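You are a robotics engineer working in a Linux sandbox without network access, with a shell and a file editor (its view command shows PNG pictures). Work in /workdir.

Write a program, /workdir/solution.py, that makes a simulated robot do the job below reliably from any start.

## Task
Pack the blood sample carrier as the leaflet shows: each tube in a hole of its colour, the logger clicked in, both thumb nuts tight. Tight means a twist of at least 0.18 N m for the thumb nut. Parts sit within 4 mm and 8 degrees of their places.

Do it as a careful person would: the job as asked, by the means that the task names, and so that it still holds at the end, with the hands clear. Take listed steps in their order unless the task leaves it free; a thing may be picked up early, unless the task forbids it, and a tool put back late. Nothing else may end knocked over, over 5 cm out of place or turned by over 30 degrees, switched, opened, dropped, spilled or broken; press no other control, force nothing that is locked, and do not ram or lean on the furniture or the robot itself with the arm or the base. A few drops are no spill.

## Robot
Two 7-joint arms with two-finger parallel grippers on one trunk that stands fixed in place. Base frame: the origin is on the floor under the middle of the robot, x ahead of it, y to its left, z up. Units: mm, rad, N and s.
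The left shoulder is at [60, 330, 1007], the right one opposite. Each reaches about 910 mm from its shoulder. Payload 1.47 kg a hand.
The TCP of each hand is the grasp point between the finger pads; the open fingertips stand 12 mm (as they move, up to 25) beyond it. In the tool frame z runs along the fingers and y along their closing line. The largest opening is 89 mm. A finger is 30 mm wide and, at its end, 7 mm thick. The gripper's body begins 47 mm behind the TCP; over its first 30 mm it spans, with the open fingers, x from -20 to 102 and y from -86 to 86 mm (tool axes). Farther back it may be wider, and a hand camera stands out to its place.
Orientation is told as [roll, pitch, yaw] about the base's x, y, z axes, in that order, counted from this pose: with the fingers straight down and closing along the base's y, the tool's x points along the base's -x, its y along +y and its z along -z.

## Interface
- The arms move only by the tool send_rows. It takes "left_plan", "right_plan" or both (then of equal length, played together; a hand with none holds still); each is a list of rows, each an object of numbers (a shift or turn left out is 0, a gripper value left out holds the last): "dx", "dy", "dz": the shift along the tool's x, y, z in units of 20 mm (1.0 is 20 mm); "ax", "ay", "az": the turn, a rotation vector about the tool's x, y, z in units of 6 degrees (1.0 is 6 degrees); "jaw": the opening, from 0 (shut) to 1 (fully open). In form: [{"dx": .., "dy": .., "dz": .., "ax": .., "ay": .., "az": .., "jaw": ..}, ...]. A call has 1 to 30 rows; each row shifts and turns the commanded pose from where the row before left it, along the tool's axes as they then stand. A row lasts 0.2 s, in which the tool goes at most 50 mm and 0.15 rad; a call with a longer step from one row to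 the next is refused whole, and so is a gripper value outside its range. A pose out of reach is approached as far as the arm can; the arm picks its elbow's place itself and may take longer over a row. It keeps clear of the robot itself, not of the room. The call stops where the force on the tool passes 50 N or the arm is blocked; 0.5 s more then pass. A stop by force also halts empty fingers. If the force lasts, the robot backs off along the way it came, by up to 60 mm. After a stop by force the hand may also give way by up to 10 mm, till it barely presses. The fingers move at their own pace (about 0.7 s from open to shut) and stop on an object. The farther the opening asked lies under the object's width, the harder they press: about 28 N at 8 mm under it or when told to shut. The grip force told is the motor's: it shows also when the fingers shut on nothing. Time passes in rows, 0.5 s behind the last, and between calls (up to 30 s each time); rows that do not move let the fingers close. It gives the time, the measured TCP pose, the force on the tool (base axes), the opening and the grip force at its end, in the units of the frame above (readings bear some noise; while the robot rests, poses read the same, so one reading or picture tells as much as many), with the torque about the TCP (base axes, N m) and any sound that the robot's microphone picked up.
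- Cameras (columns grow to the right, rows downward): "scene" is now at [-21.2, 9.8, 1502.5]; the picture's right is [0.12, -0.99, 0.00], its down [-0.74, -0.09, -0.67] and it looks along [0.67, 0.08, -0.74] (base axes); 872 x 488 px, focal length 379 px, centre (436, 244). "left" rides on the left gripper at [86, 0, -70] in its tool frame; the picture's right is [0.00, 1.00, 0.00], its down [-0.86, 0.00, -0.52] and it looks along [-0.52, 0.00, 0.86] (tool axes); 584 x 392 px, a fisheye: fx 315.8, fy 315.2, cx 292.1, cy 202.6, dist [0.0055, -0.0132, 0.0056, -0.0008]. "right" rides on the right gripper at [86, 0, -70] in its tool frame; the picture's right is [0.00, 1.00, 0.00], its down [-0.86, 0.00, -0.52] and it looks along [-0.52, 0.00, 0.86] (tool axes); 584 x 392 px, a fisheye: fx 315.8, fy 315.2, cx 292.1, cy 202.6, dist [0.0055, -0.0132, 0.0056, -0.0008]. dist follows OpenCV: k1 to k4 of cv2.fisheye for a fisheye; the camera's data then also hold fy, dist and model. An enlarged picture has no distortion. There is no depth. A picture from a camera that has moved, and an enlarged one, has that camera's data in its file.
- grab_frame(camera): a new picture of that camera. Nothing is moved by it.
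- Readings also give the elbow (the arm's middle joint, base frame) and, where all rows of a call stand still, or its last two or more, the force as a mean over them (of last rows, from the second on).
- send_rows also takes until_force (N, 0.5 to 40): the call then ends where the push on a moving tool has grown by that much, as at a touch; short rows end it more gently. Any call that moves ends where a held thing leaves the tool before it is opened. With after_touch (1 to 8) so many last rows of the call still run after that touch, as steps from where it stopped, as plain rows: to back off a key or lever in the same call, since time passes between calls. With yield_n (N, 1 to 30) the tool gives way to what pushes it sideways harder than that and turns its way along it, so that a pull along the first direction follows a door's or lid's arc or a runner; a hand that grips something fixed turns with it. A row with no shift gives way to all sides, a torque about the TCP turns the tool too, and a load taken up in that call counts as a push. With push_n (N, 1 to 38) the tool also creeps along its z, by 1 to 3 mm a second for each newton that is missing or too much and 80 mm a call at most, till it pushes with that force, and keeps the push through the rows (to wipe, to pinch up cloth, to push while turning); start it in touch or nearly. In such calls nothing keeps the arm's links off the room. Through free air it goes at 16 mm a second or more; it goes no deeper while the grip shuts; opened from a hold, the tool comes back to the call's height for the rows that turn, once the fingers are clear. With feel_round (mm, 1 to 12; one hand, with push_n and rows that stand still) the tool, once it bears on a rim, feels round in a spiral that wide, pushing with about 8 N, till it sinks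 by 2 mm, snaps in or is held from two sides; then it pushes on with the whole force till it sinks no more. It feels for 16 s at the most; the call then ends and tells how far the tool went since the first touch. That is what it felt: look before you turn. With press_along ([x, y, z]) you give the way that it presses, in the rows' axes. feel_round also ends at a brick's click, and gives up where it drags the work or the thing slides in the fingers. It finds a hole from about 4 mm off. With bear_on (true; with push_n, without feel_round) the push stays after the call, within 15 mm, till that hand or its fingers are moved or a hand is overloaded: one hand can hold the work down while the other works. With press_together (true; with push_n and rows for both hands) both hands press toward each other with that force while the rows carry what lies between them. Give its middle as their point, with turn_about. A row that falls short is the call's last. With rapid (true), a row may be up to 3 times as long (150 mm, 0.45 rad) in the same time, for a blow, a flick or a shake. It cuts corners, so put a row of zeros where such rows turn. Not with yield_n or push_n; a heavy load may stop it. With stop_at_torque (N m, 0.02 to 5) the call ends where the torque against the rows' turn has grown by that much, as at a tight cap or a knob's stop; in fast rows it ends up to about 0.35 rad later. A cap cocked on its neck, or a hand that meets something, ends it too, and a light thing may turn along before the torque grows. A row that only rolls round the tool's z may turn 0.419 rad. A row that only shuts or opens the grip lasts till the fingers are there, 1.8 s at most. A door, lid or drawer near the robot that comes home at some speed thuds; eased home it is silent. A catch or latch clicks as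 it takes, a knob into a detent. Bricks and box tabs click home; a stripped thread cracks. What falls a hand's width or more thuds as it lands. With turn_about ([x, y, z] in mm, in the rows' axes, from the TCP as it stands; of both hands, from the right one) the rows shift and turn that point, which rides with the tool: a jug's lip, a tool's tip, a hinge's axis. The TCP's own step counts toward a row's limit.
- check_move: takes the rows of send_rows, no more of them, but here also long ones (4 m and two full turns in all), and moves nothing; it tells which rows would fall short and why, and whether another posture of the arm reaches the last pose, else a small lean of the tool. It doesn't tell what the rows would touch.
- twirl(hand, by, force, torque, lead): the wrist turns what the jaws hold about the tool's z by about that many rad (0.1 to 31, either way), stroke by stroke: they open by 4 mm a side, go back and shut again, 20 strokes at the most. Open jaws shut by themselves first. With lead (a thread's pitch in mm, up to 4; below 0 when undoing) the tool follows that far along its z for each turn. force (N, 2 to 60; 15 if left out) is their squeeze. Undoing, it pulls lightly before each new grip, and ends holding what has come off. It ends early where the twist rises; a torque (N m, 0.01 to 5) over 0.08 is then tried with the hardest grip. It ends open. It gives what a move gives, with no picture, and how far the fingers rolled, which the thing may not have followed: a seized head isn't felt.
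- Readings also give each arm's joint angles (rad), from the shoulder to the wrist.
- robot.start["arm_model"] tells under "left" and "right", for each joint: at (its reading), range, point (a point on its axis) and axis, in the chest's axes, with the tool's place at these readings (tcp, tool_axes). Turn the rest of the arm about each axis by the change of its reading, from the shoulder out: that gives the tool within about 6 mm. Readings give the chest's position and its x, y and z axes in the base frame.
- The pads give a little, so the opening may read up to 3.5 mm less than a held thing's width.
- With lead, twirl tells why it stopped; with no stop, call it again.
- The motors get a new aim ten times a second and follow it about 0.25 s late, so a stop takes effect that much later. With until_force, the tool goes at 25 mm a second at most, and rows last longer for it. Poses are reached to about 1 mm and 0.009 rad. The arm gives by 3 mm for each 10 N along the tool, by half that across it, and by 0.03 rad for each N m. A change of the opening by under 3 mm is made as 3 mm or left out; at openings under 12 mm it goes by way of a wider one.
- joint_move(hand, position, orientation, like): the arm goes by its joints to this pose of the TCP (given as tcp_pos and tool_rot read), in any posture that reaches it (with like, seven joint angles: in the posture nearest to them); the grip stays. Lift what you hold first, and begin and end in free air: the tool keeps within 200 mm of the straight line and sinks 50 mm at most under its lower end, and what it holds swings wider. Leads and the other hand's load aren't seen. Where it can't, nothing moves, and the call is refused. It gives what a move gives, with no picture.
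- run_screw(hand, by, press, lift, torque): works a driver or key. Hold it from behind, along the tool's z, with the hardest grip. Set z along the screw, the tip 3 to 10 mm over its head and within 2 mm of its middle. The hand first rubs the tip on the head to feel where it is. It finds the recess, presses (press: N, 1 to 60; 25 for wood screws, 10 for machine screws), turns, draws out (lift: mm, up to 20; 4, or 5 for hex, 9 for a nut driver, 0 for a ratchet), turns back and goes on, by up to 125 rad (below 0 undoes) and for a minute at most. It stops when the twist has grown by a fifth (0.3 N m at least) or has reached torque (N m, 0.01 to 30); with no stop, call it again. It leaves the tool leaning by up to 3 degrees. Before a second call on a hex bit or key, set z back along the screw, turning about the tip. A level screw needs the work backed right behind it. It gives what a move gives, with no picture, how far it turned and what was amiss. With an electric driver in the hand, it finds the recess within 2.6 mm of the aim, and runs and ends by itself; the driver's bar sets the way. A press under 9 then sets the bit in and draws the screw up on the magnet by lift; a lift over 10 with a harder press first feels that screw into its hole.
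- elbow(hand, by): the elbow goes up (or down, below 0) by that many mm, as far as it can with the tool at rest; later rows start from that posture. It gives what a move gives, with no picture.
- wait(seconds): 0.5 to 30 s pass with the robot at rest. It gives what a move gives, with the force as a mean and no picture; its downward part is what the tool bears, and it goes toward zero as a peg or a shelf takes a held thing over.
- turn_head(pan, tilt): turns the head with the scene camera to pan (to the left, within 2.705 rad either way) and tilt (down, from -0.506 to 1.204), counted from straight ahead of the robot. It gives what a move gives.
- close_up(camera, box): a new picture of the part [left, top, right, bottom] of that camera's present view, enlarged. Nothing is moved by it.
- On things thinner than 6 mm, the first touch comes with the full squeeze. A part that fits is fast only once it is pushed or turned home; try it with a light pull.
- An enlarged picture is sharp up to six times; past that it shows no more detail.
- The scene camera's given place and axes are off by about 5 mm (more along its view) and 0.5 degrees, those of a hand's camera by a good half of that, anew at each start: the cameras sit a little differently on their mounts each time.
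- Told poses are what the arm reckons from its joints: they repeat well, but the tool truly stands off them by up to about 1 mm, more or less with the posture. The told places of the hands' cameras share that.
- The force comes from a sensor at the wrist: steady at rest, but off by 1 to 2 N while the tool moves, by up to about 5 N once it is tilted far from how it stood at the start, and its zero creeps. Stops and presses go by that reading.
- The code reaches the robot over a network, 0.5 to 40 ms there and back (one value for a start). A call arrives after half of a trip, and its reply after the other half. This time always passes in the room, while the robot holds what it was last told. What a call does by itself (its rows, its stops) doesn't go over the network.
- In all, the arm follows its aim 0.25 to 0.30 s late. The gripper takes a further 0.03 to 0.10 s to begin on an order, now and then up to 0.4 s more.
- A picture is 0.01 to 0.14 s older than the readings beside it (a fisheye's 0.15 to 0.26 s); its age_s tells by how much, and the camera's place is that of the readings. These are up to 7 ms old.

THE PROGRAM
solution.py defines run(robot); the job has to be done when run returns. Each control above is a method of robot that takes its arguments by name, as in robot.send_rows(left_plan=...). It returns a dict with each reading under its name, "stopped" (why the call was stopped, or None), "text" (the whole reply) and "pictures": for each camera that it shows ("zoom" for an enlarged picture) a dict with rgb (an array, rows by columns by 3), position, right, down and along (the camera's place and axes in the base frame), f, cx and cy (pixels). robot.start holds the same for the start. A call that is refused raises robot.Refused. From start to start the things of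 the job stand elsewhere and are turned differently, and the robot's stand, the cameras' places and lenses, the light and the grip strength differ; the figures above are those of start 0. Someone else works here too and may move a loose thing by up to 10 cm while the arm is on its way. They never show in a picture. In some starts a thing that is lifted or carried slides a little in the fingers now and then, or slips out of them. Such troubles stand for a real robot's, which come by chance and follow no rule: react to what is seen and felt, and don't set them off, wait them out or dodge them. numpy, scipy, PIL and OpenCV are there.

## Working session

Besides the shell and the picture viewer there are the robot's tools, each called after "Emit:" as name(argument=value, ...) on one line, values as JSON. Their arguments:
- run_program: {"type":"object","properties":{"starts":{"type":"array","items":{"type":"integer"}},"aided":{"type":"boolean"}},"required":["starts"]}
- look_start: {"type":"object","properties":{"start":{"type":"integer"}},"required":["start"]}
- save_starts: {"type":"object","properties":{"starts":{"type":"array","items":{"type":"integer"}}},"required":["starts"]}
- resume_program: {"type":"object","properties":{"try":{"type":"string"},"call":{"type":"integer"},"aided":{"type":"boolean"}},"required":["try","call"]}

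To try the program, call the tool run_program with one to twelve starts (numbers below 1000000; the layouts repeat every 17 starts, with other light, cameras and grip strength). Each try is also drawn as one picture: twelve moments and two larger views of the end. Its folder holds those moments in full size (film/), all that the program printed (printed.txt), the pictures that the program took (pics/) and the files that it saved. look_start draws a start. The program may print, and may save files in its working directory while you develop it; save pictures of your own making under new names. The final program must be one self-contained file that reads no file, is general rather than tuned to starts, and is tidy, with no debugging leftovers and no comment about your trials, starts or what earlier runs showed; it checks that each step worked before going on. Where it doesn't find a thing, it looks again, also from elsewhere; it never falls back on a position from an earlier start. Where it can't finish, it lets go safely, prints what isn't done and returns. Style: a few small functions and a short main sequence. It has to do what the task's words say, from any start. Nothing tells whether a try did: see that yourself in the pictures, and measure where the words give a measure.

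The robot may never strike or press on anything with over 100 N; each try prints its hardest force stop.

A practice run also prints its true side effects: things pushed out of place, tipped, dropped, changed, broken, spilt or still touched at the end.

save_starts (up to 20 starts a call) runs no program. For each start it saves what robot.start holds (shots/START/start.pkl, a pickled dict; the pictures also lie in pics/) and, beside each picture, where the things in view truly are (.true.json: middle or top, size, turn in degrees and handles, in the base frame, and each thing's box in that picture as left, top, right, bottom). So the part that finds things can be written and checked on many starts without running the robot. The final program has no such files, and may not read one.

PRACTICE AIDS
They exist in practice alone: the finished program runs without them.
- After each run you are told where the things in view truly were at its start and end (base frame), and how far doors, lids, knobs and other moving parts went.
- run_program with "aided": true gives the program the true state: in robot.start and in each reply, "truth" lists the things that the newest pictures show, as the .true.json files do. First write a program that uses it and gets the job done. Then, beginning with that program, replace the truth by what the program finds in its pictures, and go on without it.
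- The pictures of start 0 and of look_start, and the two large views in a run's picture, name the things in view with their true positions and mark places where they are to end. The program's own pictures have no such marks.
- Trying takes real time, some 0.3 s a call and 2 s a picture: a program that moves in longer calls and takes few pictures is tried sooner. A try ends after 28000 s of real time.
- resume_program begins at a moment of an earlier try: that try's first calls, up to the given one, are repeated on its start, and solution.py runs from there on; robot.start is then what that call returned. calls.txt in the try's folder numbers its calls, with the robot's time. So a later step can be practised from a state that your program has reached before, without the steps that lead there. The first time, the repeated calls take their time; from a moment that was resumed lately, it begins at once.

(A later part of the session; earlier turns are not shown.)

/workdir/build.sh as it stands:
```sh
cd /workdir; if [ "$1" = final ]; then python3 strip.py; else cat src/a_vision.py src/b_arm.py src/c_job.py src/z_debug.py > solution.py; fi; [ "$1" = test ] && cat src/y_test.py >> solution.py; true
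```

```bash
cd /workdir && cut -c1-200 runs/060_start149/log.txt | grep -v "stroke" | head -90; sh build.sh; cp -r src src_v5
```

```text
review 0.97 <697.4 -50.4 739.9|0.0 -0.0 115.6> <697.3 -50.4 740.0|0.0 -0.0 115.5> #1
review 0.97 <697.4 -50.4 739.9|0.0 -0.0 115.6> <697.3 -50.4 740.0|0.0 -0.0 115.5> #2
survey #3
survey #4
survey #5
survey #6
##### put in a cool pack 415 
== cool pack right 2.34 width 64 lean 5.00 drop 0 [-0.3 0.1 0.7 1.5 -0.2 1.2 0.5] 
  at cool pack 1.00 <625.7 -403.5 740.0|-0.0 0.0 -171.2> #7
  at cool pack 0.97 <625.8 -403.4 740.0|-0.0 0.0 -171.1> #8
  gripped 64.00 21.40 <0.3 0.2 0.1|-0.1 -0.1 0.0> 
  held 0.92 <0.4 0.5 -1.0|-0.1 -1.0 -0.1> carrier 0.92 <697.2 -50.7 740.0|0.0 -0.0 115.6> #9
    gap [-0.0 -0.3 15.6] [-0.002 0.002 0.001] [0.7, 0.0, -0.6] 
    gap [0.0 0.1 1.0] [-0.004 0.001 0.001] [-0.6, -1.0, 4.8] 
  placed 0.98 <0.3 -0.7 0.2|-0.1 0.0 0.1> rival 0.98 <0.2 -0.8 0.2|-0.2 0.0 0.1> #10
##### put in the logger 445 
face 0.85 0.00 1.00 #11
== logger right 2.95 width 16 lean 0.00 drop 0 [0.6 0.3 0.6 2.0 -1.2 1.3 2.2] 
  at logger 0.91 <556.0 6.5 740.0|0.0 -0.0 -113.0> #12
  at logger 0.91 <556.2 6.7 740.0|0.0 -0.0 -113.0> #13
  gripped 16.00 19.10 <-0.1 -0.5 -0.5|-0.2 0.2 -0.1> 
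  held 0.89 <1.1 -0.3 0.7|0.2 -0.6 -0.2> carrier 1.00 <697.5 -50.6 740.0|0.0 -0.0 115.6> #14
    gap [0.0 0.5 16.0] [0.004 0.000 0.006] [0.9, 0.1, 0.2] 
    gap [-0.2 0.7 1.3] [0.003 0.002 0.006] [-0.5, -0.5, 4.1] 
  placed 1.00 <-0.2 -0.4 1.8|0.0 -0.0 0.1> rival 1.00 <-0.2 -1.2 2.9|-0.5 -0.6 -0.1> #15
##### click the logger in 479 
   >> 608.90 ['heard: snap'] 
pressed [1.4 1.0 -0.8] [1.0, 0.1, 1.1] snap <666.8 -65.3 861.0|173.9 46.6 0.0> 
##### put on the lid 484 
== lid right 1.08 width 76 lean 15.00 drop 0 [0.1 0.8 0.6 1.1 -0.4 1.3 0.1] 
  at lid 0.75 <747.0 -318.5 740.0|0.0 -0.0 -94.2> #16
  at lid 0.80 <746.9 -318.2 740.0|0.0 -0.0 -94.2> #17
  gripped 76.00 23.00 <0.5 0.4 -0.4|-0.2 0.1 -0.0> 
  held 0.77 <-1.8 0.3 1.5|-0.0 0.5 -0.0> carrier 0.68 <696.1 -51.3 740.0|0.0 -0.0 116.9> #18
    gap [-0.3 0.4 13.9] [0.001 0.001 -0.001] [1.0, 0.1, -2.2] 
    gap [0.1 -0.4 -0.7] [-0.000 -0.000 -0.002] [1.1, -0.1, -2.2] 
  placed 0.97 <-0.6 -0.9 -0.9|-0.5 0.1 0.1> rival 0.39 <-0.8 0.3 12.4|1.2 -0.1 -0.0> #19
##### put on a thumb nut 514 
== thumb nut right 1.42 width 28 lean 10.00 drop 0 [0.0 0.7 0.6 1.4 -0.5 0.9 0.2] 
  at thumb nut 0.97 <624.1 -223.0 740.0|0.0 -0.0 3.8> #20
  at thumb nut 0.98 <623.8 -222.8 740.0|0.0 -0.0 3.8> #21
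  gripped 17.50 0.10 <-0.1 -0.1 -0.1|0.1 0.0 0.0> 
TROUBLE the thumb nut is not in the grip 
##### put on a thumb nut 529 
review 0.86 <698.5 -51.0 765.4|-0.0 -0.0 115.6> <697.5 -50.6 766.0|0.0 -0.0 115.6> #22
review 0.86 <698.5 -51.0 765.4|-0.0 -0.0 115.6> <697.5 -50.6 766.0|0.0 -0.0 115.6> #23
found thumb nut 0 0.88 <561.8 -199.2 740.0|0.0 -0.0 1.4> 
survey #24
survey #25
survey #26
survey #27
== thumb nut right 1.43 width 28 lean 10.00 drop 0 [-0.6 0.1 1.0 1.5 -0.3 1.2 0.5] 
  at thumb nut 0.94 <561.8 -199.3 740.0|0.0 -0.0 1.4> #28
  at thumb nut 0.96 <561.9 -199.3 740.0|0.0 -0.0 1.4> #29
  gripped 28.00 20.90 <0.3 0.3 -0.3|0.2 -0.1 -0.1> 
  held 1.00 <-0.7 0.6 0.8|-0.1 0.1 -0.0> carrier 0.70 <699.7 -53.8 740.0|-0.0 -0.0 115.6> #30
    gap [0.2 0.3 7.5] [-0.002 -0.001 -0.003] [0.0, 0.0, 3.0] 
    gap [-0.9 0.9 5.7] [-0.002 0.003 -0.002] [-0.7, 0.5, -0.2] 
   >> 729.90 ['the right tool went since the first touch: [-0.7, -0.4, -0.1]', 'stopped in row 3 (right hand): it sank and bears again, or is held from two sides; the commanded pose is now the measure
    gap [-1.1 0.7 -1.1] [0.008 -0.018 -0.006] [1.9, 0.8, -0.7] 
  placed 0.95 <1.2 0.7 -0.1|-0.0 0.0 -0.2> rival 0.98 <1.3 1.0 0.8|4.7 -0.9 1.5> #31
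##### put on a thumb nut 588 
== thumb nut left 1.43 width 28 lean 10.00 drop 0 [0.2 0.1 -0.6 1.7 0.1 1.2 -0.4] 
  at thumb nut 1.00 <529.4 81.9 740.0|0.0 -0.0 -4.2> #32
  at thumb nut 1.00 <529.2 81.8 740.0|0.0 -0.0 -4.2> #33
  gripped 27.50 19.90 <-0.1 0.1 0.3|-0.2 -0.1 0.0> 
  held 1.00 <-1.1 -0.7 0.5|0.1 -0.0 0.0> carrier 0.90 <696.8 -50.8 740.0|-0.0 -0.0 115.2> #34
    gap [0.5 0.0 8.3] [-0.000 -0.002 0.001] [0.0, -0.1, 0.3] 
    gap [0.6 -0.1 8.3] [-0.000 -0.002 0.001] [0.2, 0.0, 0.5] 
   >> 774.70 ['the left tool went since the first touch: [-3.8, 1.0, -9.1]', 'stopped in row 3 (left hand): it sank and bears again, or is held from two sides; the commanded pose is now the measured o
    gap [-2.6 0.7 -1.0] [0.003 -0.010 0.000] [1.7, -0.4, 0.5] 
  placed 0.95 <1.2 1.8 -0.6|-0.0 0.0 0.4> rival 0.97 <1.0 1.6 -0.8|-1.6 2.1 0.3> #35
##### tighten a thumb nut 621 
  nut 0.89 <738.0 -135.1 857.0|-0.0 -0.0 115.6> <739.1 -135.8 857.0|-0.0 -0.0 115.6> #36
##### tighten a thumb nut 703 
  nut 0.91 <656.8 33.6 857.0|-0.0 -0.0 115.6> <657.9 33.8 857.0|-0.0 -0.0 115.6> #37
```

View /workdir/runs/060_start149/film.png

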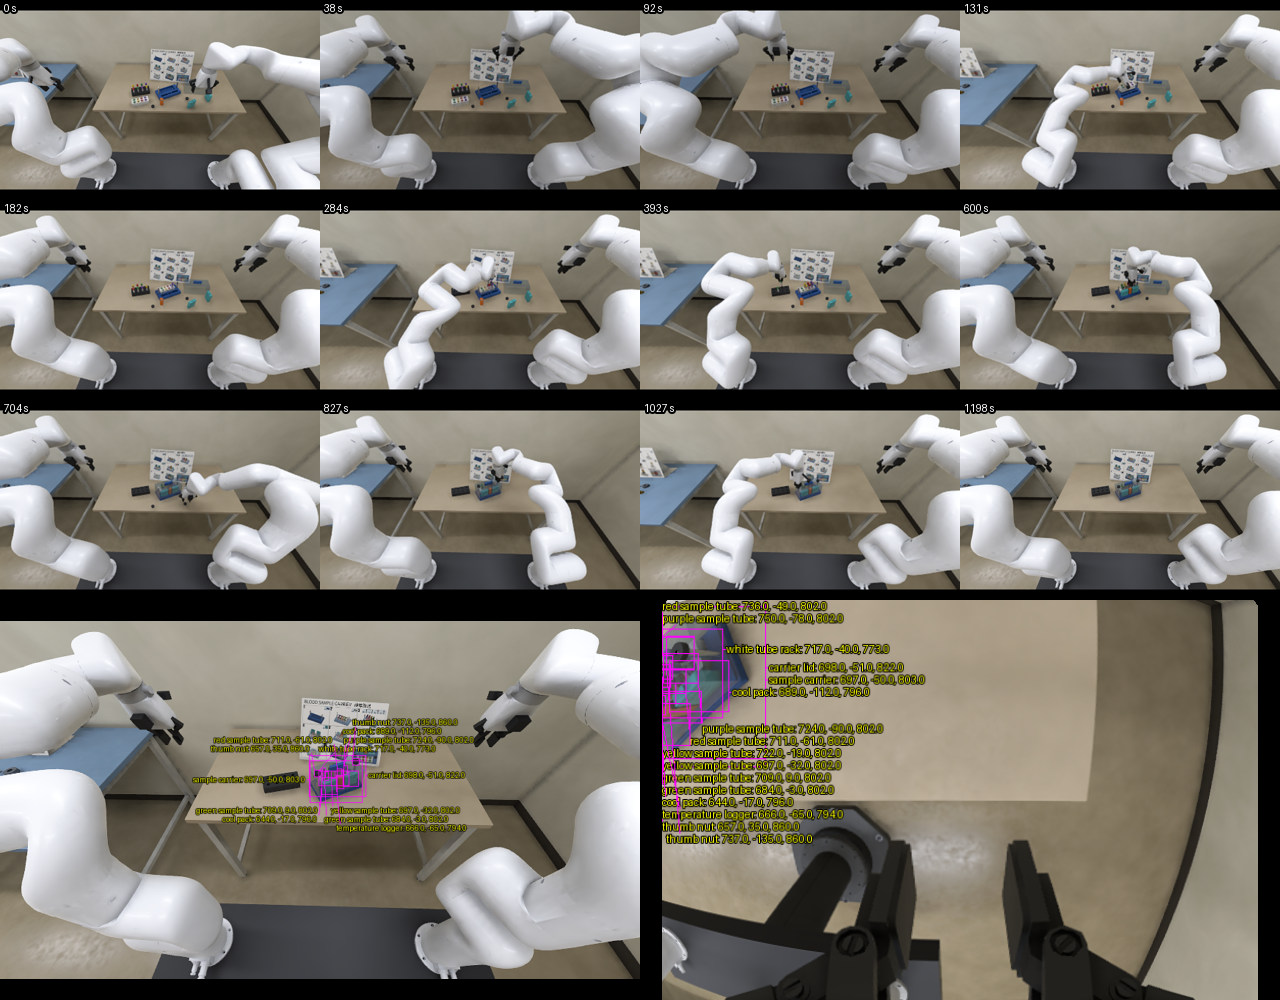

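Emit:
run_program(starts=[156,157,158,159,160,161,162,163,164,165,166,167])

```text
start 156: the program ran to its end; ended at 1153 s after 737 calls; force stops 0; side effects: none; picture: runs/061_start156/film.png
truly, at the start (base frame, mm): sample carrier middle [714.0, 9.0, 803.0], turned -95.0 degrees; white tube rack middle [594.0, 364.0, 761.0], turned 112.0 degrees; carrier lid middle [743.0, -261.0, 796.0], turned -101.0 degrees; purple sample tube middle [703.0, 248.0, 788.0], turned -79.0 degrees; purple sample tube middle [747.0, 215.0, 788.0], turned -79.0 degrees; red sample tube middle [688.0, 326.0, 788.0], turned -29.0 degrees; red sample tube middle [733.0, 294.0, 788.0], turned -29.0 degrees; yellow sample tube middle [710.0, 208.0, 788.0], turned -104.0 degrees; yellow sample tube middle [725.0, 333.0, 788.0], turned -104.0 degrees; green sample tube middle [695.0, 287.0, 788.0], turned -54.0 degrees; green sample tube middle [740.0, 255.0, 788.0], turned -54.0 degrees; cool pack middle [568.0, -166.0, 784.0], turned 115.0 degrees; cool pack middle [585.0, -381.0, 784.0], turned -68.0 degrees; temperature logger middle [636.0, 181.0, 782.0], turned -91.0 degrees; thumb nut middle [595.0, 65.0, 749.0], turned 9.0 degrees; thumb nut middle [585.0, 4.0, 749.0], turned 53.0 degrees
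truly, at the end (base frame, mm): sample carrier middle [714.0, 9.0, 803.0], turned -95.0 degrees; white tube rack middle [693.0, 11.0, 773.0], turned -95.0 degrees; carrier lid middle [715.0, 10.0, 822.0], turned -95.0 degrees; purple sample tube middle [711.0, 57.0, 802.0], turned -56.0 degrees; purple sample tube middle [682.0, 59.0, 802.0], turned -85.0 degrees; red sample tube middle [708.0, 25.0, 802.0], turned -27.0 degrees; red sample tube middle [680.0, 28.0, 802.0], turned -30.0 degrees; yellow sample tube middle [677.0, -4.0, 802.0], turned -119.0 degrees; yellow sample tube middle [705.0, -6.0, 802.0], turned -110.0 degrees; green sample tube middle [674.0, -36.0, 802.0], turned -60.0 degrees; green sample tube middle [703.0, -39.0, 802.0], turned -57.0 degrees; cool pack middle [753.0, 60.0, 796.0], turned 86.0 degrees; cool pack middle [744.0, -46.0, 796.0], turned -94.0 degrees; temperature logger middle [748.0, 7.0, 794.0], turned -95.0 degrees; thumb nut middle [707.0, -84.0, 860.0], turned -22.0 degrees; thumb nut middle [722.0, 103.0, 860.0], turned 62.0 degrees
Trouble (put in the rack): stopped in row 4 (left hand): the held thing left the tool; the commanded pose is now the measured one
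The carrier is packed.

start 157: the program ran to its end; ended at 1192 s after 958 calls; force stops 0; side effects: none; picture: runs/061_start157/film.png
truly, at the start (base frame, mm): sample carrier middle [665.0, -26.0, 803.0], turned -84.0 degrees; white tube rack middle [551.0, 216.0, 761.0], turned 82.0 degrees; carrier lid middle [676.0, -331.0, 796.0], turned 95.0 degrees; purple sample tube middle [718.0, 261.0, 788.0], turned -115.0 degrees; purple sample tube middle [735.0, 208.0, 788.0], turned -115.0 degrees; red sample tube middle [752.0, 333.0, 788.0], turned -65.0 degrees; red sample tube middle [769.0, 281.0, 788.0], turned -65.0 degrees; yellow sample tube middle [701.0, 225.0, 788.0], turned -140.0 degrees; yellow sample tube middle [786.0, 317.0, 788.0], turned -140.0 degrees; green sample tube middle [735.0, 297.0, 788.0], turned -90.0 degrees; green sample tube middle [752.0, 245.0, 788.0], turned -90.0 degrees; cool pack middle [543.0, -398.0, 784.0], turned 125.0 degrees; cool pack middle [537.0, -251.0, 784.0], turned -178.0 degrees; temperature logger middle [527.0, 38.0, 782.0], turned -93.0 degrees; thumb nut middle [561.0, -185.0, 749.0], turned -64.0 degrees; thumb nut middle [787.0, 84.0, 749.0], turned -7.0 degrees
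truly, at the end (base frame, mm): sample carrier middle [663.0, -25.0, 803.0], turned -85.0 degrees; white tube rack middle [640.0, -27.0, 773.0], turned -84.0 degrees; carrier lid middle [664.0, -25.0, 822.0], turned 95.0 degrees; purple sample tube middle [650.0, 23.0, 802.0], turned -137.0 degrees; purple sample tube middle [622.0, 20.0, 802.0], turned -79.0 degrees; red sample tube middle [624.0, -13.0, 802.0], turned -82.0 degrees; red sample tube middle [653.0, -10.0, 802.0], turned -119.0 degrees; yellow sample tube middle [628.0, -44.0, 802.0], turned -135.0 degrees; yellow sample tube middle [657.0, -41.0, 802.0], turned 135.0 degrees; green sample tube middle [660.0, -73.0, 802.0], turned -175.0 degrees; green sample tube middle [631.0, -76.0, 802.0], turned -81.0 degrees; cool pack middle [692.0, 32.0, 796.0], turned 95.0 degrees; cool pack middle [702.0, -74.0, 796.0], turned 95.0 degrees; temperature logger middle [697.0, -22.0, 794.0], turned -84.0 degrees; thumb nut middle [654.0, 69.0, 866.0], turned -27.0 degrees; thumb nut middle [737.0, 155.0, 749.0], turned -6.0 degrees
Trouble (put on a thumb nut): the thumb nut is not where it was
Trouble (put on a thumb nut): no thumb nut found
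Trouble (put on a thumb nut): no thumb nut found
Trouble (put on a thumb nut): no thumb nut found
Trouble (put on a thumb nut): the carrier does not show
Trouble (put on a thumb nut): no thumb nut found
Not done: put on a thumb nut; tighten a thumb nut; tighten a thumb nut

start 158: the program ran to its end; ended at 500 s after 389 calls; force stops 0; side effects: none; picture: runs/061_start158/film.png
truly, at the start (base frame, mm): sample carrier middle [710.0, 8.0, 803.0], turned -80.0 degrees; white tube rack middle [550.0, 278.0, 761.0], turned -80.0 degrees; carrier lid middle [685.0, -394.0, 796.0], turned 167.0 degrees; purple sample tube middle [671.0, 251.0, 788.0], turned -88.0 degrees; purple sample tube middle [711.0, 212.0, 788.0], turned -88.0 degrees; red sample tube middle [668.0, 331.0, 788.0], turned -38.0 degrees; red sample tube middle [708.0, 292.0, 788.0], turned -38.0 degrees; yellow sample tube middle [673.0, 211.0, 788.0], turned -113.0 degrees; yellow sample tube middle [706.0, 332.0, 788.0], turned -113.0 degrees; green sample tube middle [670.0, 291.0, 788.0], turned -63.0 degrees; green sample tube middle [709.0, 252.0, 788.0], turned -63.0 degrees; cool pack middle [559.0, -252.0, 784.0], turned 174.0 degrees; cool pack middle [677.0, -223.0, 784.0], turned -150.0 degrees; temperature logger middle [587.0, 110.0, 782.0], turned -102.0 degrees; thumb nut middle [772.0, -167.0, 749.0], turned -155.0 degrees; thumb nut middle [525.0, 120.0, 749.0], turned -52.0 degrees
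truly, at the end (base frame, mm): sample carrier middle [710.0, 8.0, 803.0], turned -80.0 degrees; white tube rack middle [688.0, 5.0, 773.0], turned -80.0 degrees; carrier lid middle [685.0, -394.0, 796.0], turned 167.0 degrees; purple sample tube middle [665.0, 48.0, 802.0], turned -80.0 degrees; purple sample tube middle [693.0, 55.0, 802.0], turned -139.0 degrees; red sample tube middle [699.0, 23.0, 802.0], turned -119.0 degrees; red sample tube middle [624.0, 182.0, 747.0], turned -100.0 degrees; yellow sample tube middle [673.0, 211.0, 788.0], turned -113.0 degrees; yellow sample tube middle [706.0, 332.0, 788.0], turned -113.0 degrees; green sample tube middle [670.0, 291.0, 788.0], turned -63.0 degrees; green sample tube middle [709.0, 252.0, 788.0], turned -63.0 degrees; cool pack middle [559.0, -252.0, 784.0], turned 174.0 degrees; cool pack middle [677.0, -223.0, 784.0], turned -150.0 degrees; temperature logger middle [587.0, 110.0, 782.0], turned -102.0 degrees; thumb nut middle [772.0, -167.0, 749.0], turned -155.0 degrees; thumb nut middle [525.0, 120.0, 749.0], turned -52.0 degrees
Trouble (put in a red tube): stopped in row 8 (left hand): the held thing left the tool; the commanded pose is now the measured one
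Trouble (put in a red tube): the red tube is not where it was
Trouble (put in a red tube): the red tube is not where it was
Trouble (put in a red tube): the red tube is not where it was
Trouble (put in a red tube): the red tube is not where it was
Trouble (put in a red tube): the red tube is not where it was
Not done: put in a red tube; put in a yellow tube; put in a yellow tube; put in a green tube; put in a green tube; put in a cool pack; put in a cool pack; put in the logger; click the logger in; put on the lid; put on a thumb nut; put on a thumb nut; tighten a thumb nut; tighten a thumb nut

start 159: the program ran to its end; ended at 1160 s after 721 calls; force stops 0; side effects: none; picture: runs/061_start159/film.png
truly, at the start (base frame, mm): sample carrier middle [682.0, 46.0, 803.0], turned -90.0 degrees; white tube rack middle [560.0, 250.0, 761.0], turned -109.0 degrees; carrier lid middle [696.0, -279.0, 796.0], turned 98.0 degrees; purple sample tube middle [698.0, 278.0, 788.0], turned -127.0 degrees; purple sample tube middle [705.0, 223.0, 788.0], turned -127.0 degrees; red sample tube middle [747.0, 342.0, 788.0], turned -77.0 degrees; red sample tube middle [753.0, 287.0, 788.0], turned -77.0 degrees; yellow sample tube middle [674.0, 246.0, 788.0], turned -152.0 degrees; yellow sample tube middle [777.0, 319.0, 788.0], turned -152.0 degrees; green sample tube middle [723.0, 310.0, 788.0], turned -102.0 degrees; green sample tube middle [729.0, 255.0, 788.0], turned -102.0 degrees; cool pack middle [544.0, -175.0, 784.0], turned 120.0 degrees; cool pack middle [806.0, 4.0, 784.0], turned 96.0 degrees; temperature logger middle [519.0, 83.0, 782.0], turned -82.0 degrees; thumb nut middle [570.0, 33.0, 749.0], turned -115.0 degrees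; thumb nut middle [779.0, 122.0, 749.0], turned -122.0 degrees
truly, at the end (base frame, mm): sample carrier middle [680.0, 46.0, 803.0], turned -90.0 degrees; white tube rack middle [658.0, 46.0, 773.0], turned -90.0 degrees; carrier lid middle [681.0, 46.0, 822.0], turned 90.0 degrees; purple sample tube middle [644.0, 94.0, 802.0], turned -97.0 degrees; purple sample tube middle [672.0, 94.0, 802.0], turned 174.0 degrees; red sample tube middle [644.0, 62.0, 802.0], turned -78.0 degrees; red sample tube middle [672.0, 62.0, 802.0], turned -165.0 degrees; yellow sample tube middle [644.0, 30.0, 802.0], turned -158.0 degrees; yellow sample tube middle [672.0, 30.0, 802.0], turned 119.0 degrees; green sample tube middle [672.0, -2.0, 802.0], turned 166.0 degrees; green sample tube middle [644.0, -3.0, 802.0], turned -102.0 degrees; cool pack middle [715.0, 98.0, 796.0], turned 90.0 degrees; cool pack middle [715.0, -6.0, 796.0], turned 90.0 degrees; temperature logger middle [714.0, 46.0, 794.0], turned -90.0 degrees; thumb nut middle [680.0, -48.0, 860.0], turned -176.0 degrees; thumb nut middle [681.0, 140.0, 860.0], turned -91.0 degrees
The carrier is packed.

start 160: the program ran to its end; ended at 1115 s after 709 calls; force stops 0; side effects: none; picture: runs/061_start160/film.png
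truly, at the start (base frame, mm): sample carrier middle [697.0, -26.0, 803.0], turned -109.0 degrees; white tube rack middle [579.0, 245.0, 761.0], turned 86.0 degrees; carrier lid middle [678.0, -330.0, 796.0], turned 85.0 degrees; purple sample tube middle [718.0, 212.0, 788.0], turned -83.0 degrees; purple sample tube middle [760.0, 177.0, 788.0], turned -83.0 degrees; red sample tube middle [708.0, 291.0, 788.0], turned -33.0 degrees; red sample tube middle [751.0, 256.0, 788.0], turned -33.0 degrees; yellow sample tube middle [722.0, 172.0, 788.0], turned -108.0 degrees; yellow sample tube middle [746.0, 296.0, 788.0], turned -108.0 degrees; green sample tube middle [713.0, 252.0, 788.0], turned -58.0 degrees; green sample tube middle [755.0, 216.0, 788.0], turned -58.0 degrees; cool pack middle [545.0, -108.0, 784.0], turned -19.0 degrees; cool pack middle [567.0, -182.0, 784.0], turned -68.0 degrees; temperature logger middle [582.0, 130.0, 782.0], turned -65.0 degrees; thumb nut middle [565.0, 76.0, 749.0], turned -147.0 degrees; thumb nut middle [527.0, -296.0, 749.0], turned 95.0 degrees
truly, at the end (base frame, mm): sample carrier middle [696.0, -26.0, 803.0], turned -110.0 degrees; white tube rack middle [675.0, -18.0, 773.0], turned -110.0 degrees; carrier lid middle [697.0, -25.0, 822.0], turned 71.0 degrees; purple sample tube middle [678.0, 32.0, 802.0], turned -73.0 degrees; purple sample tube middle [705.0, 22.0, 802.0], turned -73.0 degrees; red sample tube middle [694.0, -8.0, 802.0], turned -57.0 degrees; red sample tube middle [667.0, 1.0, 802.0], turned -52.0 degrees; yellow sample tube middle [682.0, -38.0, 802.0], turned -67.0 degrees; yellow sample tube middle [657.0, -28.0, 802.0], turned -133.0 degrees; green sample tube middle [672.0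, -68.0, 802.0], turned -78.0 degrees; green sample tube middle [645.0, -58.0, 802.0], turned -77.0 degrees; cool pack middle [746.0, 13.0, 796.0], turned 70.0 degrees; cool pack middle [711.0, -87.0, 796.0], turned -110.0 degrees; temperature logger middle [728.0, -37.0, 794.0], turned -110.0 degrees; thumb nut middle [727.0, 63.0, 860.0], turned -137.0 degrees; thumb nut middle [664.0, -114.0, 860.0], turned 70.0 degrees
The carrier is packed.

start 161: the program ran to its end; ended at 1140 s after 734 calls; force stops 0; side effects: none; picture: runs/061_start161/film.png
truly, at the start (base frame, mm): sample carrier middle [612.0, -96.0, 803.0], turned -91.0 degrees; white tube rack middle [732.0, 84.0, 761.0], turned -174.0 degrees; carrier lid middle [775.0, -351.0, 796.0], turned 0.0 degrees; purple sample tube middle [649.0, 207.0, 788.0], turned -97.0 degrees; purple sample tube middle [682.0, 162.0, 788.0], turned -97.0 degrees; red sample tube middle [658.0, 286.0, 788.0], turned -47.0 degrees; red sample tube middle [691.0, 242.0, 788.0], turned -47.0 degrees; yellow sample tube middle [644.0, 167.0, 788.0], turned -122.0 degrees; yellow sample tube middle [696.0, 281.0, 788.0], turned -122.0 degrees; green sample tube middle [653.0, 246.0, 788.0], turned -72.0 degrees; green sample tube middle [686.0, 202.0, 788.0], turned -72.0 degrees; cool pack middle [516.0, -277.0, 784.0], turned -100.0 degrees; cool pack middle [581.0, -359.0, 784.0], turned 64.0 degrees; temperature logger middle [575.0, 131.0, 782.0], turned -81.0 degrees; thumb nut middle [713.0, -160.0, 749.0], turned 155.0 degrees; thumb nut middle [798.0, 233.0, 749.0], turned -90.0 degrees
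truly, at the end (base frame, mm): sample carrier middle [611.0, -96.0, 803.0], turned -91.0 degrees; white tube rack middle [588.0, -95.0, 773.0], turned -91.0 degrees; carrier lid middle [612.0, -95.0, 822.0], turned 89.0 degrees; purple sample tube middle [603.0, -47.0, 802.0], turned -157.0 degrees; purple sample tube middle [575.0, -47.0, 802.0], turned -100.0 degrees; red sample tube middle [574.0, -79.0, 802.0], turned -46.0 degrees; red sample tube middle [603.0, -80.0, 802.0], turned -135.0 degrees; yellow sample tube middle [573.0, -111.0, 802.0], turned -88.0 degrees; yellow sample tube middle [602.0, -112.0, 802.0], turned 147.0 degrees; green sample tube middle [601.0, -144.0, 802.0], turned -164.0 degrees; green sample tube middle [573.0, -143.0, 802.0], turned -67.0 degrees; cool pack middle [647.0, -44.0, 796.0], turned -92.0 degrees; cool pack middle [644.0, -150.0, 796.0], turned 89.0 degrees; temperature logger middle [645.0, -97.0, 794.0], turned -92.0 degrees; thumb nut middle [613.0, -2.0, 860.0], turned 175.0 degrees; thumb nut middle [609.0, -190.0, 860.0], turned 178.0 degrees
Trouble (make the thumb nuts reachable): the thumb nut is not where it was
The carrier is packed.

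start 162: the program ran to its end; ended at 1104 s after 705 calls; force stops 0; side effects: none; picture: runs/061_start162/film.png
truly, at the start (base frame, mm): sample carrier middle [697.0, 102.0, 803.0], turned -69.0 degrees; white tube rack middle [565.0, 403.0, 761.0], turned -108.0 degrees; carrier lid middle [722.0, -181.0, 796.0], turned -78.0 degrees; purple sample tube middle [694.0, 321.0, 788.0], turned -64.0 degrees; purple sample tube middle [746.0, 302.0, 788.0], turned -64.0 degrees; red sample tube middle [660.0, 394.0, 788.0], turned -14.0 degrees; red sample tube middle [711.0, 374.0, 788.0], turned -14.0 degrees; yellow sample tube middle [712.0, 285.0, 788.0], turned -89.0 degrees; yellow sample tube middle [694.0, 410.0, 788.0], turned -89.0 degrees; green sample tube middle [677.0, 357.0, 788.0], turned -39.0 degrees; green sample tube middle [729.0, 338.0, 788.0], turned -39.0 degrees; cool pack middle [553.0, -89.0, 784.0], turned -10.0 degrees; cool pack middle [562.0, -184.0, 784.0], turned -147.0 degrees; temperature logger middle [562.0, 183.0, 782.0], turned -59.0 degrees; thumb nut middle [558.0, 124.0, 749.0], turned 156.0 degrees; thumb nut middle [574.0, -299.0, 749.0], turned 179.0 degrees
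truly, at the end (base frame, mm): sample carrier middle [694.0, 101.0, 803.0], turned -69.0 degrees; white tube rack middle [673.0, 93.0, 773.0], turned -69.0 degrees; carrier lid middle [694.0, 102.0, 822.0], turned -69.0 degrees; purple sample tube middle [670.0, 144.0, 802.0], turned -75.0 degrees; purple sample tube middle [643.0, 134.0, 802.0], turned -74.0 degrees; red sample tube middle [681.0, 113.0, 802.0], turned -82.0 degrees; red sample tube middle [655.0, 103.0, 802.0], turned -25.0 degrees; yellow sample tube middle [692.0, 83.0, 802.0], turned -159.0 degrees; yellow sample tube middle [666.0, 74.0, 802.0], turned -70.0 degrees; green sample tube middle [677.0, 43.0, 802.0], turned -21.0 degrees; green sample tube middle [704.0, 54.0, 802.0], turned -110.0 degrees; cool pack middle [707.0, 163.0, 796.0], turned 111.0 degrees; cool pack middle [745.0, 64.0, 796.0], turned -69.0 degrees; temperature logger middle [726.0, 113.0, 794.0], turned -70.0 degrees; thumb nut middle [661.0, 189.0, 860.0], turned 119.0 degrees; thumb nut middle [727.0, 13.0, 860.0], turned 146.0 degrees
The carrier is packed.

start 163: the program ran to its end; ended at 1275 s after 839 calls; force stops 0; side effects: none; picture: runs/061_start163/film.png
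truly, at the start (base frame, mm): sample carrier middle [719.0, -93.0, 803.0], turned -102.0 degrees; white tube rack middle [603.0, 176.0, 761.0], turned 111.0 degrees; carrier lid middle [691.0, -330.0, 796.0], turned 23.0 degrees; purple sample tube middle [715.0, 143.0, 788.0], turned -100.0 degrees; purple sample tube middle [745.0, 97.0, 788.0], turned -100.0 degrees; red sample tube middle [729.0, 222.0, 788.0], turned -50.0 degrees; red sample tube middle [759.0, 175.0, 788.0], turned -50.0 degrees; yellow sample tube middle [707.0, 103.0, 788.0], turned -125.0 degrees; yellow sample tube middle [766.0, 215.0, 788.0], turned -125.0 degrees; green sample tube middle [722.0, 182.0, 788.0], turned -75.0 degrees; green sample tube middle [752.0, 136.0, 788.0], turned -75.0 degrees; cool pack middle [626.0, -497.0, 784.0], turned -174.0 degrees; cool pack middle [550.0, -161.0, 784.0], turned -17.0 degrees; temperature logger middle [597.0, 52.0, 782.0], turned -91.0 degrees; thumb nut middle [603.0, -71.0, 749.0], turned -164.0 degrees; thumb nut middle [540.0, 63.0, 749.0], turned -166.0 degrees
truly, at the end (base frame, mm): sample carrier middle [718.0, -93.0, 803.0], turned -102.0 degrees; white tube rack middle [696.0, -89.0, 773.0], turned -102.0 degrees; carrier lid middle [719.0, -93.0, 822.0], turned 78.0 degrees; purple sample tube middle [720.0, -45.0, 802.0], turned -107.0 degrees; purple sample tube middle [692.0, -39.0, 802.0], turned -112.0 degrees; red sample tube middle [713.0, -76.0, 802.0], turned -34.0 degrees; red sample tube middle [686.0, -70.0, 802.0], turned -56.0 degrees; yellow sample tube middle [707.0, -108.0, 802.0], turned -79.0 degrees; yellow sample tube middle [679.0, -102.0, 802.0], turned -136.0 degrees; green sample tube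 middle [673.0, -133.0, 802.0], turned -88.0 degrees; green sample tube middle [700.0, -139.0, 802.0], turned -86.0 degrees; cool pack middle [742.0, -152.0, 796.0], turned -102.0 degrees; cool pack middle [763.0, -49.0, 796.0], turned -102.0 degrees; temperature logger middle [752.0, -100.0, 794.0], turned -102.0 degrees; thumb nut middle [699.0, -185.0, 860.0], turned 159.0 degrees; thumb nut middle [737.0, -1.0, 860.0], turned -177.0 degrees
Trouble (look over the bench): the right arm cannot reach there
Trouble (put in the rack): the rack does not show in its seat
The carrier is packed.

start 164: the program ran to its end; ended at 1076 s after 673 calls; force stops 0; side effects: none; picture: runs/061_start164/film.png
truly, at the start (base frame, mm): sample carrier middle [675.0, -106.0, 803.0], turned -89.0 degrees; white tube rack middle [579.0, 150.0, 761.0], turned -92.0 degrees; carrier lid middle [650.0, -356.0, 796.0], turned 91.0 degrees; purple sample tube middle [667.0, 135.0, 788.0], turned -82.0 degrees; purple sample tube middle [710.0, 101.0, 788.0], turned -82.0 degrees; red sample tube middle [656.0, 214.0, 788.0], turned -32.0 degrees; red sample tube middle [700.0, 180.0, 788.0], turned -32.0 degrees; yellow sample tube middle [673.0, 95.0, 788.0], turned -107.0 degrees; yellow sample tube middle [694.0, 220.0, 788.0], turned -107.0 degrees; green sample tube middle [662.0, 175.0, 788.0], turned -57.0 degrees; green sample tube middle [705.0, 140.0, 788.0], turned -57.0 degrees; cool pack middle [544.0, -237.0, 784.0], turned 116.0 degrees; cool pack middle [545.0, -478.0, 784.0], turned -90.0 degrees; temperature logger middle [558.0, -3.0, 782.0], turned -91.0 degrees; thumb nut middle [566.0, -59.0, 749.0], turned 85.0 degrees; thumb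 nut middle [531.0, -324.0, 749.0], turned -67.0 degrees
truly, at the end (base frame, mm): sample carrier middle [674.0, -106.0, 803.0], turned -89.0 degrees; white tube rack middle [652.0, -106.0, 773.0], turned -89.0 degrees; carrier lid middle [675.0, -105.0, 822.0], turned 91.0 degrees; purple sample tube middle [665.0, -58.0, 802.0], turned -139.0 degrees; purple sample tube middle [637.0, -59.0, 802.0], turned -79.0 degrees; red sample tube middle [666.0, -90.0, 802.0], turned -93.0 degrees; red sample tube middle [637.0, -91.0, 802.0], turned -87.0 degrees; yellow sample tube middle [666.0, -122.0, 802.0], turned -46.0 degrees; yellow sample tube middle [638.0, -122.0, 802.0], turned -166.0 degrees; green sample tube middle [667.0, -154.0, 802.0], turned 2.0 degrees; green sample tube middle [639.0, -155.0, 802.0], turned -60.0 degrees; cool pack middle [709.0, -159.0, 796.0], turned 91.0 degrees; cool pack middle [708.0, -53.0, 796.0], turned -89.0 degrees; temperature logger middle [708.0, -106.0, 794.0], turned -90.0 degrees; thumb nut middle [675.0, -200.0, 860.0], turned 23.0 degrees; thumb nut middle [672.0, -12.0, 860.0], turned -81.0 degrees
The carrier is packed.

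start 165: the program ran to its end; ended at 1057 s after 672 calls; force stops 0; side effects: none; picture: runs/061_start165/film.png
truly, at the start (base frame, mm): sample carrier middle [660.0, 27.0, 803.0], turned -91.0 degrees; white tube rack middle [549.0, 295.0, 761.0], turned -91.0 degrees; carrier lid middle [753.0, -288.0, 796.0], turned 148.0 degrees; purple sample tube middle [661.0, 255.0, 788.0], turned -79.0 degrees; purple sample tube middle [706.0, 222.0, 788.0], turned -79.0 degrees; red sample tube middle [646.0, 333.0, 788.0], turned -29.0 degrees; red sample tube middle [691.0, 301.0, 788.0], turned -29.0 degrees; yellow sample tube middle [669.0, 215.0, 788.0], turned -104.0 degrees; yellow sample tube middle [684.0, 340.0, 788.0], turned -104.0 degrees; green sample tube middle [654.0, 294.0, 788.0], turned -54.0 degrees; green sample tube middle [699.0, 262.0, 788.0], turned -54.0 degrees; cool pack middle [797.0, 126.0, 784.0], turned -96.0 degrees; cool pack middle [546.0, -140.0, 784.0], turned -140.0 degrees; temperature logger middle [563.0, 147.0, 782.0], turned -75.0 degrees; thumb nut middle [522.0, -245.0, 749.0], turned -57.0 degrees; thumb nut middle [550.0, 59.0, 749.0], turned -142.0 degrees
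truly, at the end (base frame, mm): sample carrier middle [660.0, 27.0, 803.0], turned -91.0 degrees; white tube rack middle [637.0, 28.0, 773.0], turned -91.0 degrees; carrier lid middle [660.0, 27.0, 822.0], turned 89.0 degrees; purple sample tube middle [651.0, 76.0, 802.0], turned -110.0 degrees; purple sample tube middle [623.0, 76.0, 802.0], turned -80.0 degrees; red sample tube middle [651.0, 44.0, 802.0], turned -121.0 degrees; red sample tube middle [623.0, 44.0, 802.0], turned -26.0 degrees; yellow sample tube middle [622.0, 12.0, 802.0], turned -106.0 degrees; yellow sample tube middle [651.0, 12.0, 802.0], turned 166.0 degrees; green sample tube middle [650.0, -21.0, 802.0], turned -144.0 degrees; green sample tube middle [622.0, -21.0, 802.0], turned -55.0 degrees; cool pack middle [693.0, -27.0, 796.0], turned -91.0 degrees; cool pack middle [695.0, 79.0, 796.0], turned -91.0 degrees; temperature logger middle [694.0, 27.0, 794.0], turned -91.0 degrees; thumb nut middle [661.0, 121.0, 860.0], turned -59.0 degrees; thumb nut middle [658.0, -67.0, 860.0], turned 155.0 degrees
The carrier is packed.

start 166: the program ran to its end; ended at 1113 s after 701 calls; force stops 0; side effects: none; picture: runs/061_start166/film.png
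truly, at the start (base frame, mm): sample carrier middle [697.0, -50.0, 803.0], turned 116.0 degrees; white tube rack middle [575.0, 196.0, 761.0], turned 107.0 degrees; carrier lid middle [747.0, -318.0, 796.0], turned -94.0 degrees; purple sample tube middle [690.0, 187.0, 788.0], turned -76.0 degrees; purple sample tube middle [737.0, 157.0, 788.0], turned -76.0 degrees; red sample tube middle [671.0, 264.0, 788.0], turned -26.0 degrees; red sample tube middle [717.0, 235.0, 788.0], turned -26.0 degrees; yellow sample tube middle [700.0, 148.0, 788.0], turned -101.0 degrees; yellow sample tube middle [707.0, 273.0, 788.0], turned -101.0 degrees; green sample tube middle [680.0, 225.0, 788.0], turned -51.0 degrees; green sample tube middle [727.0, 196.0, 788.0], turned -51.0 degrees; cool pack middle [540.0, -243.0, 784.0], turned 121.0 degrees; cool pack middle [626.0, -403.0, 784.0], turned 9.0 degrees; temperature logger middle [556.0, 7.0, 782.0], turned -113.0 degrees; thumb nut middle [530.0, 82.0, 749.0], turned 65.0 degrees; thumb nut middle [624.0, -222.0, 749.0], turned 103.0 degrees
truly, at the end (base frame, mm): sample carrier middle [696.0, -50.0, 803.0], turned 116.0 degrees; white tube rack middle [717.0, -40.0, 773.0], turned 116.0 degrees; carrier lid middle [697.0, -50.0, 822.0], turned -64.0 degrees; purple sample tube middle [750.0, -77.0, 802.0], turned -81.0 degrees; purple sample tube middle [725.0, -90.0, 802.0], turned -122.0 degrees; red sample tube middle [711.0, -61.0, 802.0], turned -91.0 degrees; red sample tube middle [736.0, -49.0, 802.0], turned -59.0 degrees; yellow sample tube middle [722.0, -20.0, 802.0], turned -110.0 degrees; yellow sample tube middle [698.0, -32.0, 802.0], turned -166.0 degrees; green sample tube middle [684.0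, -3.0, 802.0], turned -116.0 degrees; green sample tube middle [709.0, 9.0, 802.0], turned -21.0 degrees; cool pack middle [689.0, -112.0, 796.0], turned 116.0 degrees; cool pack middle [643.0, -17.0, 796.0], turned 116.0 degrees; temperature logger middle [666.0, -65.0, 794.0], turned 116.0 degrees; thumb nut middle [656.0, 35.0, 860.0], turned -1.0 degrees; thumb nut middle [737.0, -135.0, 860.0], turned 103.0 degrees
The carrier is packed.

start 167: the program ran to its end; ended at 1111 s after 705 calls; force stops 0; side effects: none; picture: runs/061_start167/film.png
truly, at the start (base frame, mm): sample carrier middle [675.0, 87.0, 803.0], turned -92.0 degrees; white tube rack middle [640.0, 327.0, 761.0], turned 63.0 degrees; carrier lid middle [663.0, -157.0, 796.0], turned -88.0 degrees; purple sample tube middle [741.0, 307.0, 788.0], turned -92.0 degrees; purple sample tube middle [777.0, 265.0, 788.0], turned -92.0 degrees; red sample tube middle [744.0, 387.0, 788.0], turned -42.0 degrees; red sample tube middle [780.0, 345.0, 788.0], turned -42.0 degrees; yellow sample tube middle [739.0, 267.0, 788.0], turned -117.0 degrees; yellow sample tube middle [782.0, 385.0, 788.0], turned -117.0 degrees; green sample tube middle [742.0, 347.0, 788.0], turned -67.0 degrees; green sample tube middle [779.0, 305.0, 788.0], turned -67.0 degrees; cool pack middle [549.0, -16.0, 784.0], turned -153.0 degrees; cool pack middle [547.0, -123.0, 784.0], turned 106.0 degrees; temperature logger middle [525.0, 61.0, 782.0], turned -111.0 degrees; thumb nut middle [781.0, 113.0, 749.0], turned -143.0 degrees; thumb nut middle [607.0, -311.0, 749.0], turned 23.0 degrees
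truly, at the end (base frame, mm): sample carrier middle [674.0, 88.0, 803.0], turned -92.0 degrees; white tube rack middle [652.0, 89.0, 773.0], turned -92.0 degrees; carrier lid middle [675.0, 88.0, 822.0], turned -92.0 degrees; purple sample tube middle [667.0, 137.0, 802.0], turned -63.0 degrees; purple sample tube middle [639.0, 137.0, 802.0], turned -93.0 degrees; red sample tube middle [667.0, 104.0, 802.0], turned -134.0 degrees; red sample tube middle [638.0, 105.0, 802.0], turned -50.0 degrees; yellow sample tube middle [666.0, 72.0, 802.0], turned 151.0 degrees; yellow sample tube middle [637.0, 73.0, 802.0], turned -111.0 degrees; green sample tube middle [665.0, 40.0, 802.0], turned -157.0 degrees; green sample tube middle [636.0, 41.0, 802.0], turned -71.0 degrees; cool pack middle [711.0, 140.0, 796.0], turned -92.0 degrees; cool pack middle [708.0, 34.0, 796.0], turned 88.0 degrees; temperature logger middle [708.0, 87.0, 794.0], turned -91.0 degrees; thumb nut middle [677.0, 182.0, 860.0], turned 127.0 degrees; thumb nut middle [672.0, -6.0, 860.0], turned 18.0 degrees
The carrier is packed.
```

```bash
cd /workdir; grep -n "TROUBLE" runs/061_start157/log.txt | head; awk '/##### put on a thumb nut/{f=1} f' runs/061_start157/log.txt | cut -c1-190 | head -120
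```

```text
187:TROUBLE the thumb nut is not where it was 
210:TROUBLE no thumb nut found 
234:TROUBLE no thumb nut found 
257:TROUBLE no thumb nut found 
263:TROUBLE the carrier does not show 
287:TROUBLE no thumb nut found 
##### put on a thumb nut 506 
== thumb nut right 1.52 width 28 lean 10.00 drop 0 [0.3 0.7 0.2 1.3 -0.2 1.0 0.5] 
  at thumb nut 1.00 <560.0 -184.9 740.0|0.0 -0.0 -2.1> #64
  at thumb nut 1.00 <560.0 -185.3 740.0|0.0 -0.0 -2.1> #65
  gripped 28.00 23.80 <0.7 0.5 -0.0|-0.1 0.1 0.1> 
  held 1.00 <-1.2 0.5 0.4|-0.1 -0.0 0.0> carrier 0.87 <665.0 -24.6 740.0|0.0 0.0 -84.5> #66
    gap [0.3 -0.2 7.1] [0.001 -0.003 0.004] [-1.1, -1.2, 3.3] 
    gap [-0.2 -0.1 6.2] [-0.000 -0.002 0.004] [-0.6, -0.8, 0.2] 
   >> 693.40 ['the right tool went since the first touch: [-1.6, 0.5, -0.2]', 'stopped in row 3 (right hand): it sank and bears again, or is held from two sides; the commanded pose is now th
    gap [-2.0 0.2 -0.8] [0.010 -0.013 0.001] [-4.3, -3.4, 1.8] 
  placed 0.97 <-0.4 -1.8 -0.1|0.1 -0.0 0.1> rival 0.98 <-0.6 -1.5 -0.3|2.3 1.7 1.7> #67
##### put on a thumb nut 537 
== thumb nut left 1.87 width 28 lean 20.00 drop 0 [-0.1 0.1 -0.3 1.7 0.1 1.3 -0.4] 
  at thumb nut 1.00 <640.5 159.1 740.0|0.0 -0.0 -30.0> #68
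  at thumb nut 0.13 <642.6 159.0 740.0|0.0 -0.0 -30.0> #69
TROUBLE the thumb nut is not where it was 
##### put on a thumb nut 548 
review 0.59 <661.9 -25.0 765.1|0.0 0.0 -85.0> <664.4 -26.1 766.0|0.0 0.0 -84.2> #70
review 0.59 <661.9 -25.0 765.1|0.0 0.0 -85.0> <664.4 -26.1 766.0|0.0 0.0 -84.2> #71
survey #72
survey #73
survey #74
survey #75
  placed 0.08 <-1.4 -1.3 -0.9|0.0 -0.0 -0.0> rival 0.20 <-2.4 8.6 -0.6|-3.6 -11.2 -0.2> #76
survey #77
survey #78
survey #79
survey #80
survey #81
survey #82
survey #83
survey #84
survey #85
survey #86
survey #87
survey #88
survey #89
survey #90
TROUBLE no thumb nut found 
##### put on a thumb nut 648 
review 0.56 <663.4 -25.1 765.5|0.0 0.0 -85.0> <661.9 -25.0 766.0|0.0 0.0 -85.0> #91
review 0.56 <663.4 -25.1 765.5|0.0 0.0 -85.0> <661.9 -25.0 766.0|0.0 0.0 -85.0> #92
unfold [-2.0 0.2 2.0 1.7 -0.2 1.2 0.0] 
survey #93
survey #94
survey #95
survey #96
  placed 0.09 <-0.6 2.4 -0.2|-0.1 -0.0 0.1> rival 0.18 <-3.1 8.1 -6.1|-2.7 -2.3 -0.6> #97
survey #98
survey #99
survey #100
survey #101
survey #102
survey #103
survey #104
survey #105
survey #106
survey #107
survey #108
survey #109
survey #110
survey #111
TROUBLE no thumb nut found 
##### put on a thumb nut 748 
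review 0.58 <663.5 -24.9 765.4|0.0 0.0 -85.0> <663.4 -25.1 766.0|0.0 0.0 -85.0> #112
review 0.58 <663.5 -24.9 765.4|0.0 0.0 -85.0> <663.4 -25.1 766.0|0.0 0.0 -85.0> #113
survey #114
survey #115
survey #116
survey #117
  placed 0.06 <-0.2 0.7 0.4|-0.0 0.0 0.0> rival 0.16 <-3.1 4.5 -6.0|1.5 -4.0 -0.9> #118
survey #119
survey #120
survey #121
survey #122
survey #123
survey #124
survey #125
survey #126
survey #127
survey #128
survey #129
survey #130
survey #131
survey #132
TROUBLE no thumb nut found 
##### put on a thumb nut 846 
review 0.51 <663.6 -25.0 765.6|0.0 0.0 -85.0> <663.5 -24.9 766.0|0.0 0.0 -85.0> #133
review 0.51 <663.6 -25.0 765.6|0.0 0.0 -85.0> <663.5 -24.9 766.0|0.0 0.0 -85.0> #134
review 0.52 <653.2 -25.5 739.4|0.0 0.0 -84.9> <663.5 -24.9 740.0|0.0 0.0 -85.0> #135
review 0.52 <653.2 -25.5 739.4|0.0 0.0 -84.9> <663.5 -24.9 740.0|0.0 0.0 -85.0> #136
TROUBLE the carrier does not show 
##### put on a thumb nut 856 
review 0.58 <663.4 -25.1 765.9|0.0 0.0 -85.0> <663.5 -24.9 766.0|0.0 0.0 -85.0> #137
review 0.58 <663.4 -25.1 765.9|0.0 0.0 -85.0> <663.5 -24.9 766.0|0.0 0.0 -85.0> #138
unfold [-1.6 0.5 1.7 1.6 -0.6 1.4 0.1] 
survey #139
survey #140
survey #141
survey #142
  placed 0.10 <-1.3 3.0 -0.2|-0.1 -0.0 0.0> rival 0.16 <-4.2 0.4 -2.5|-2.9 -3.1 -1.3> #143
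survey #144
survey #145
survey #146
survey #147
survey #148
survey #149
survey #150
survey #151
survey #152
survey #153
survey #154
survey #155
survey #156
survey #157
TROUBLE no thumb nut found 
real 677.42 cpu 23.32 
```

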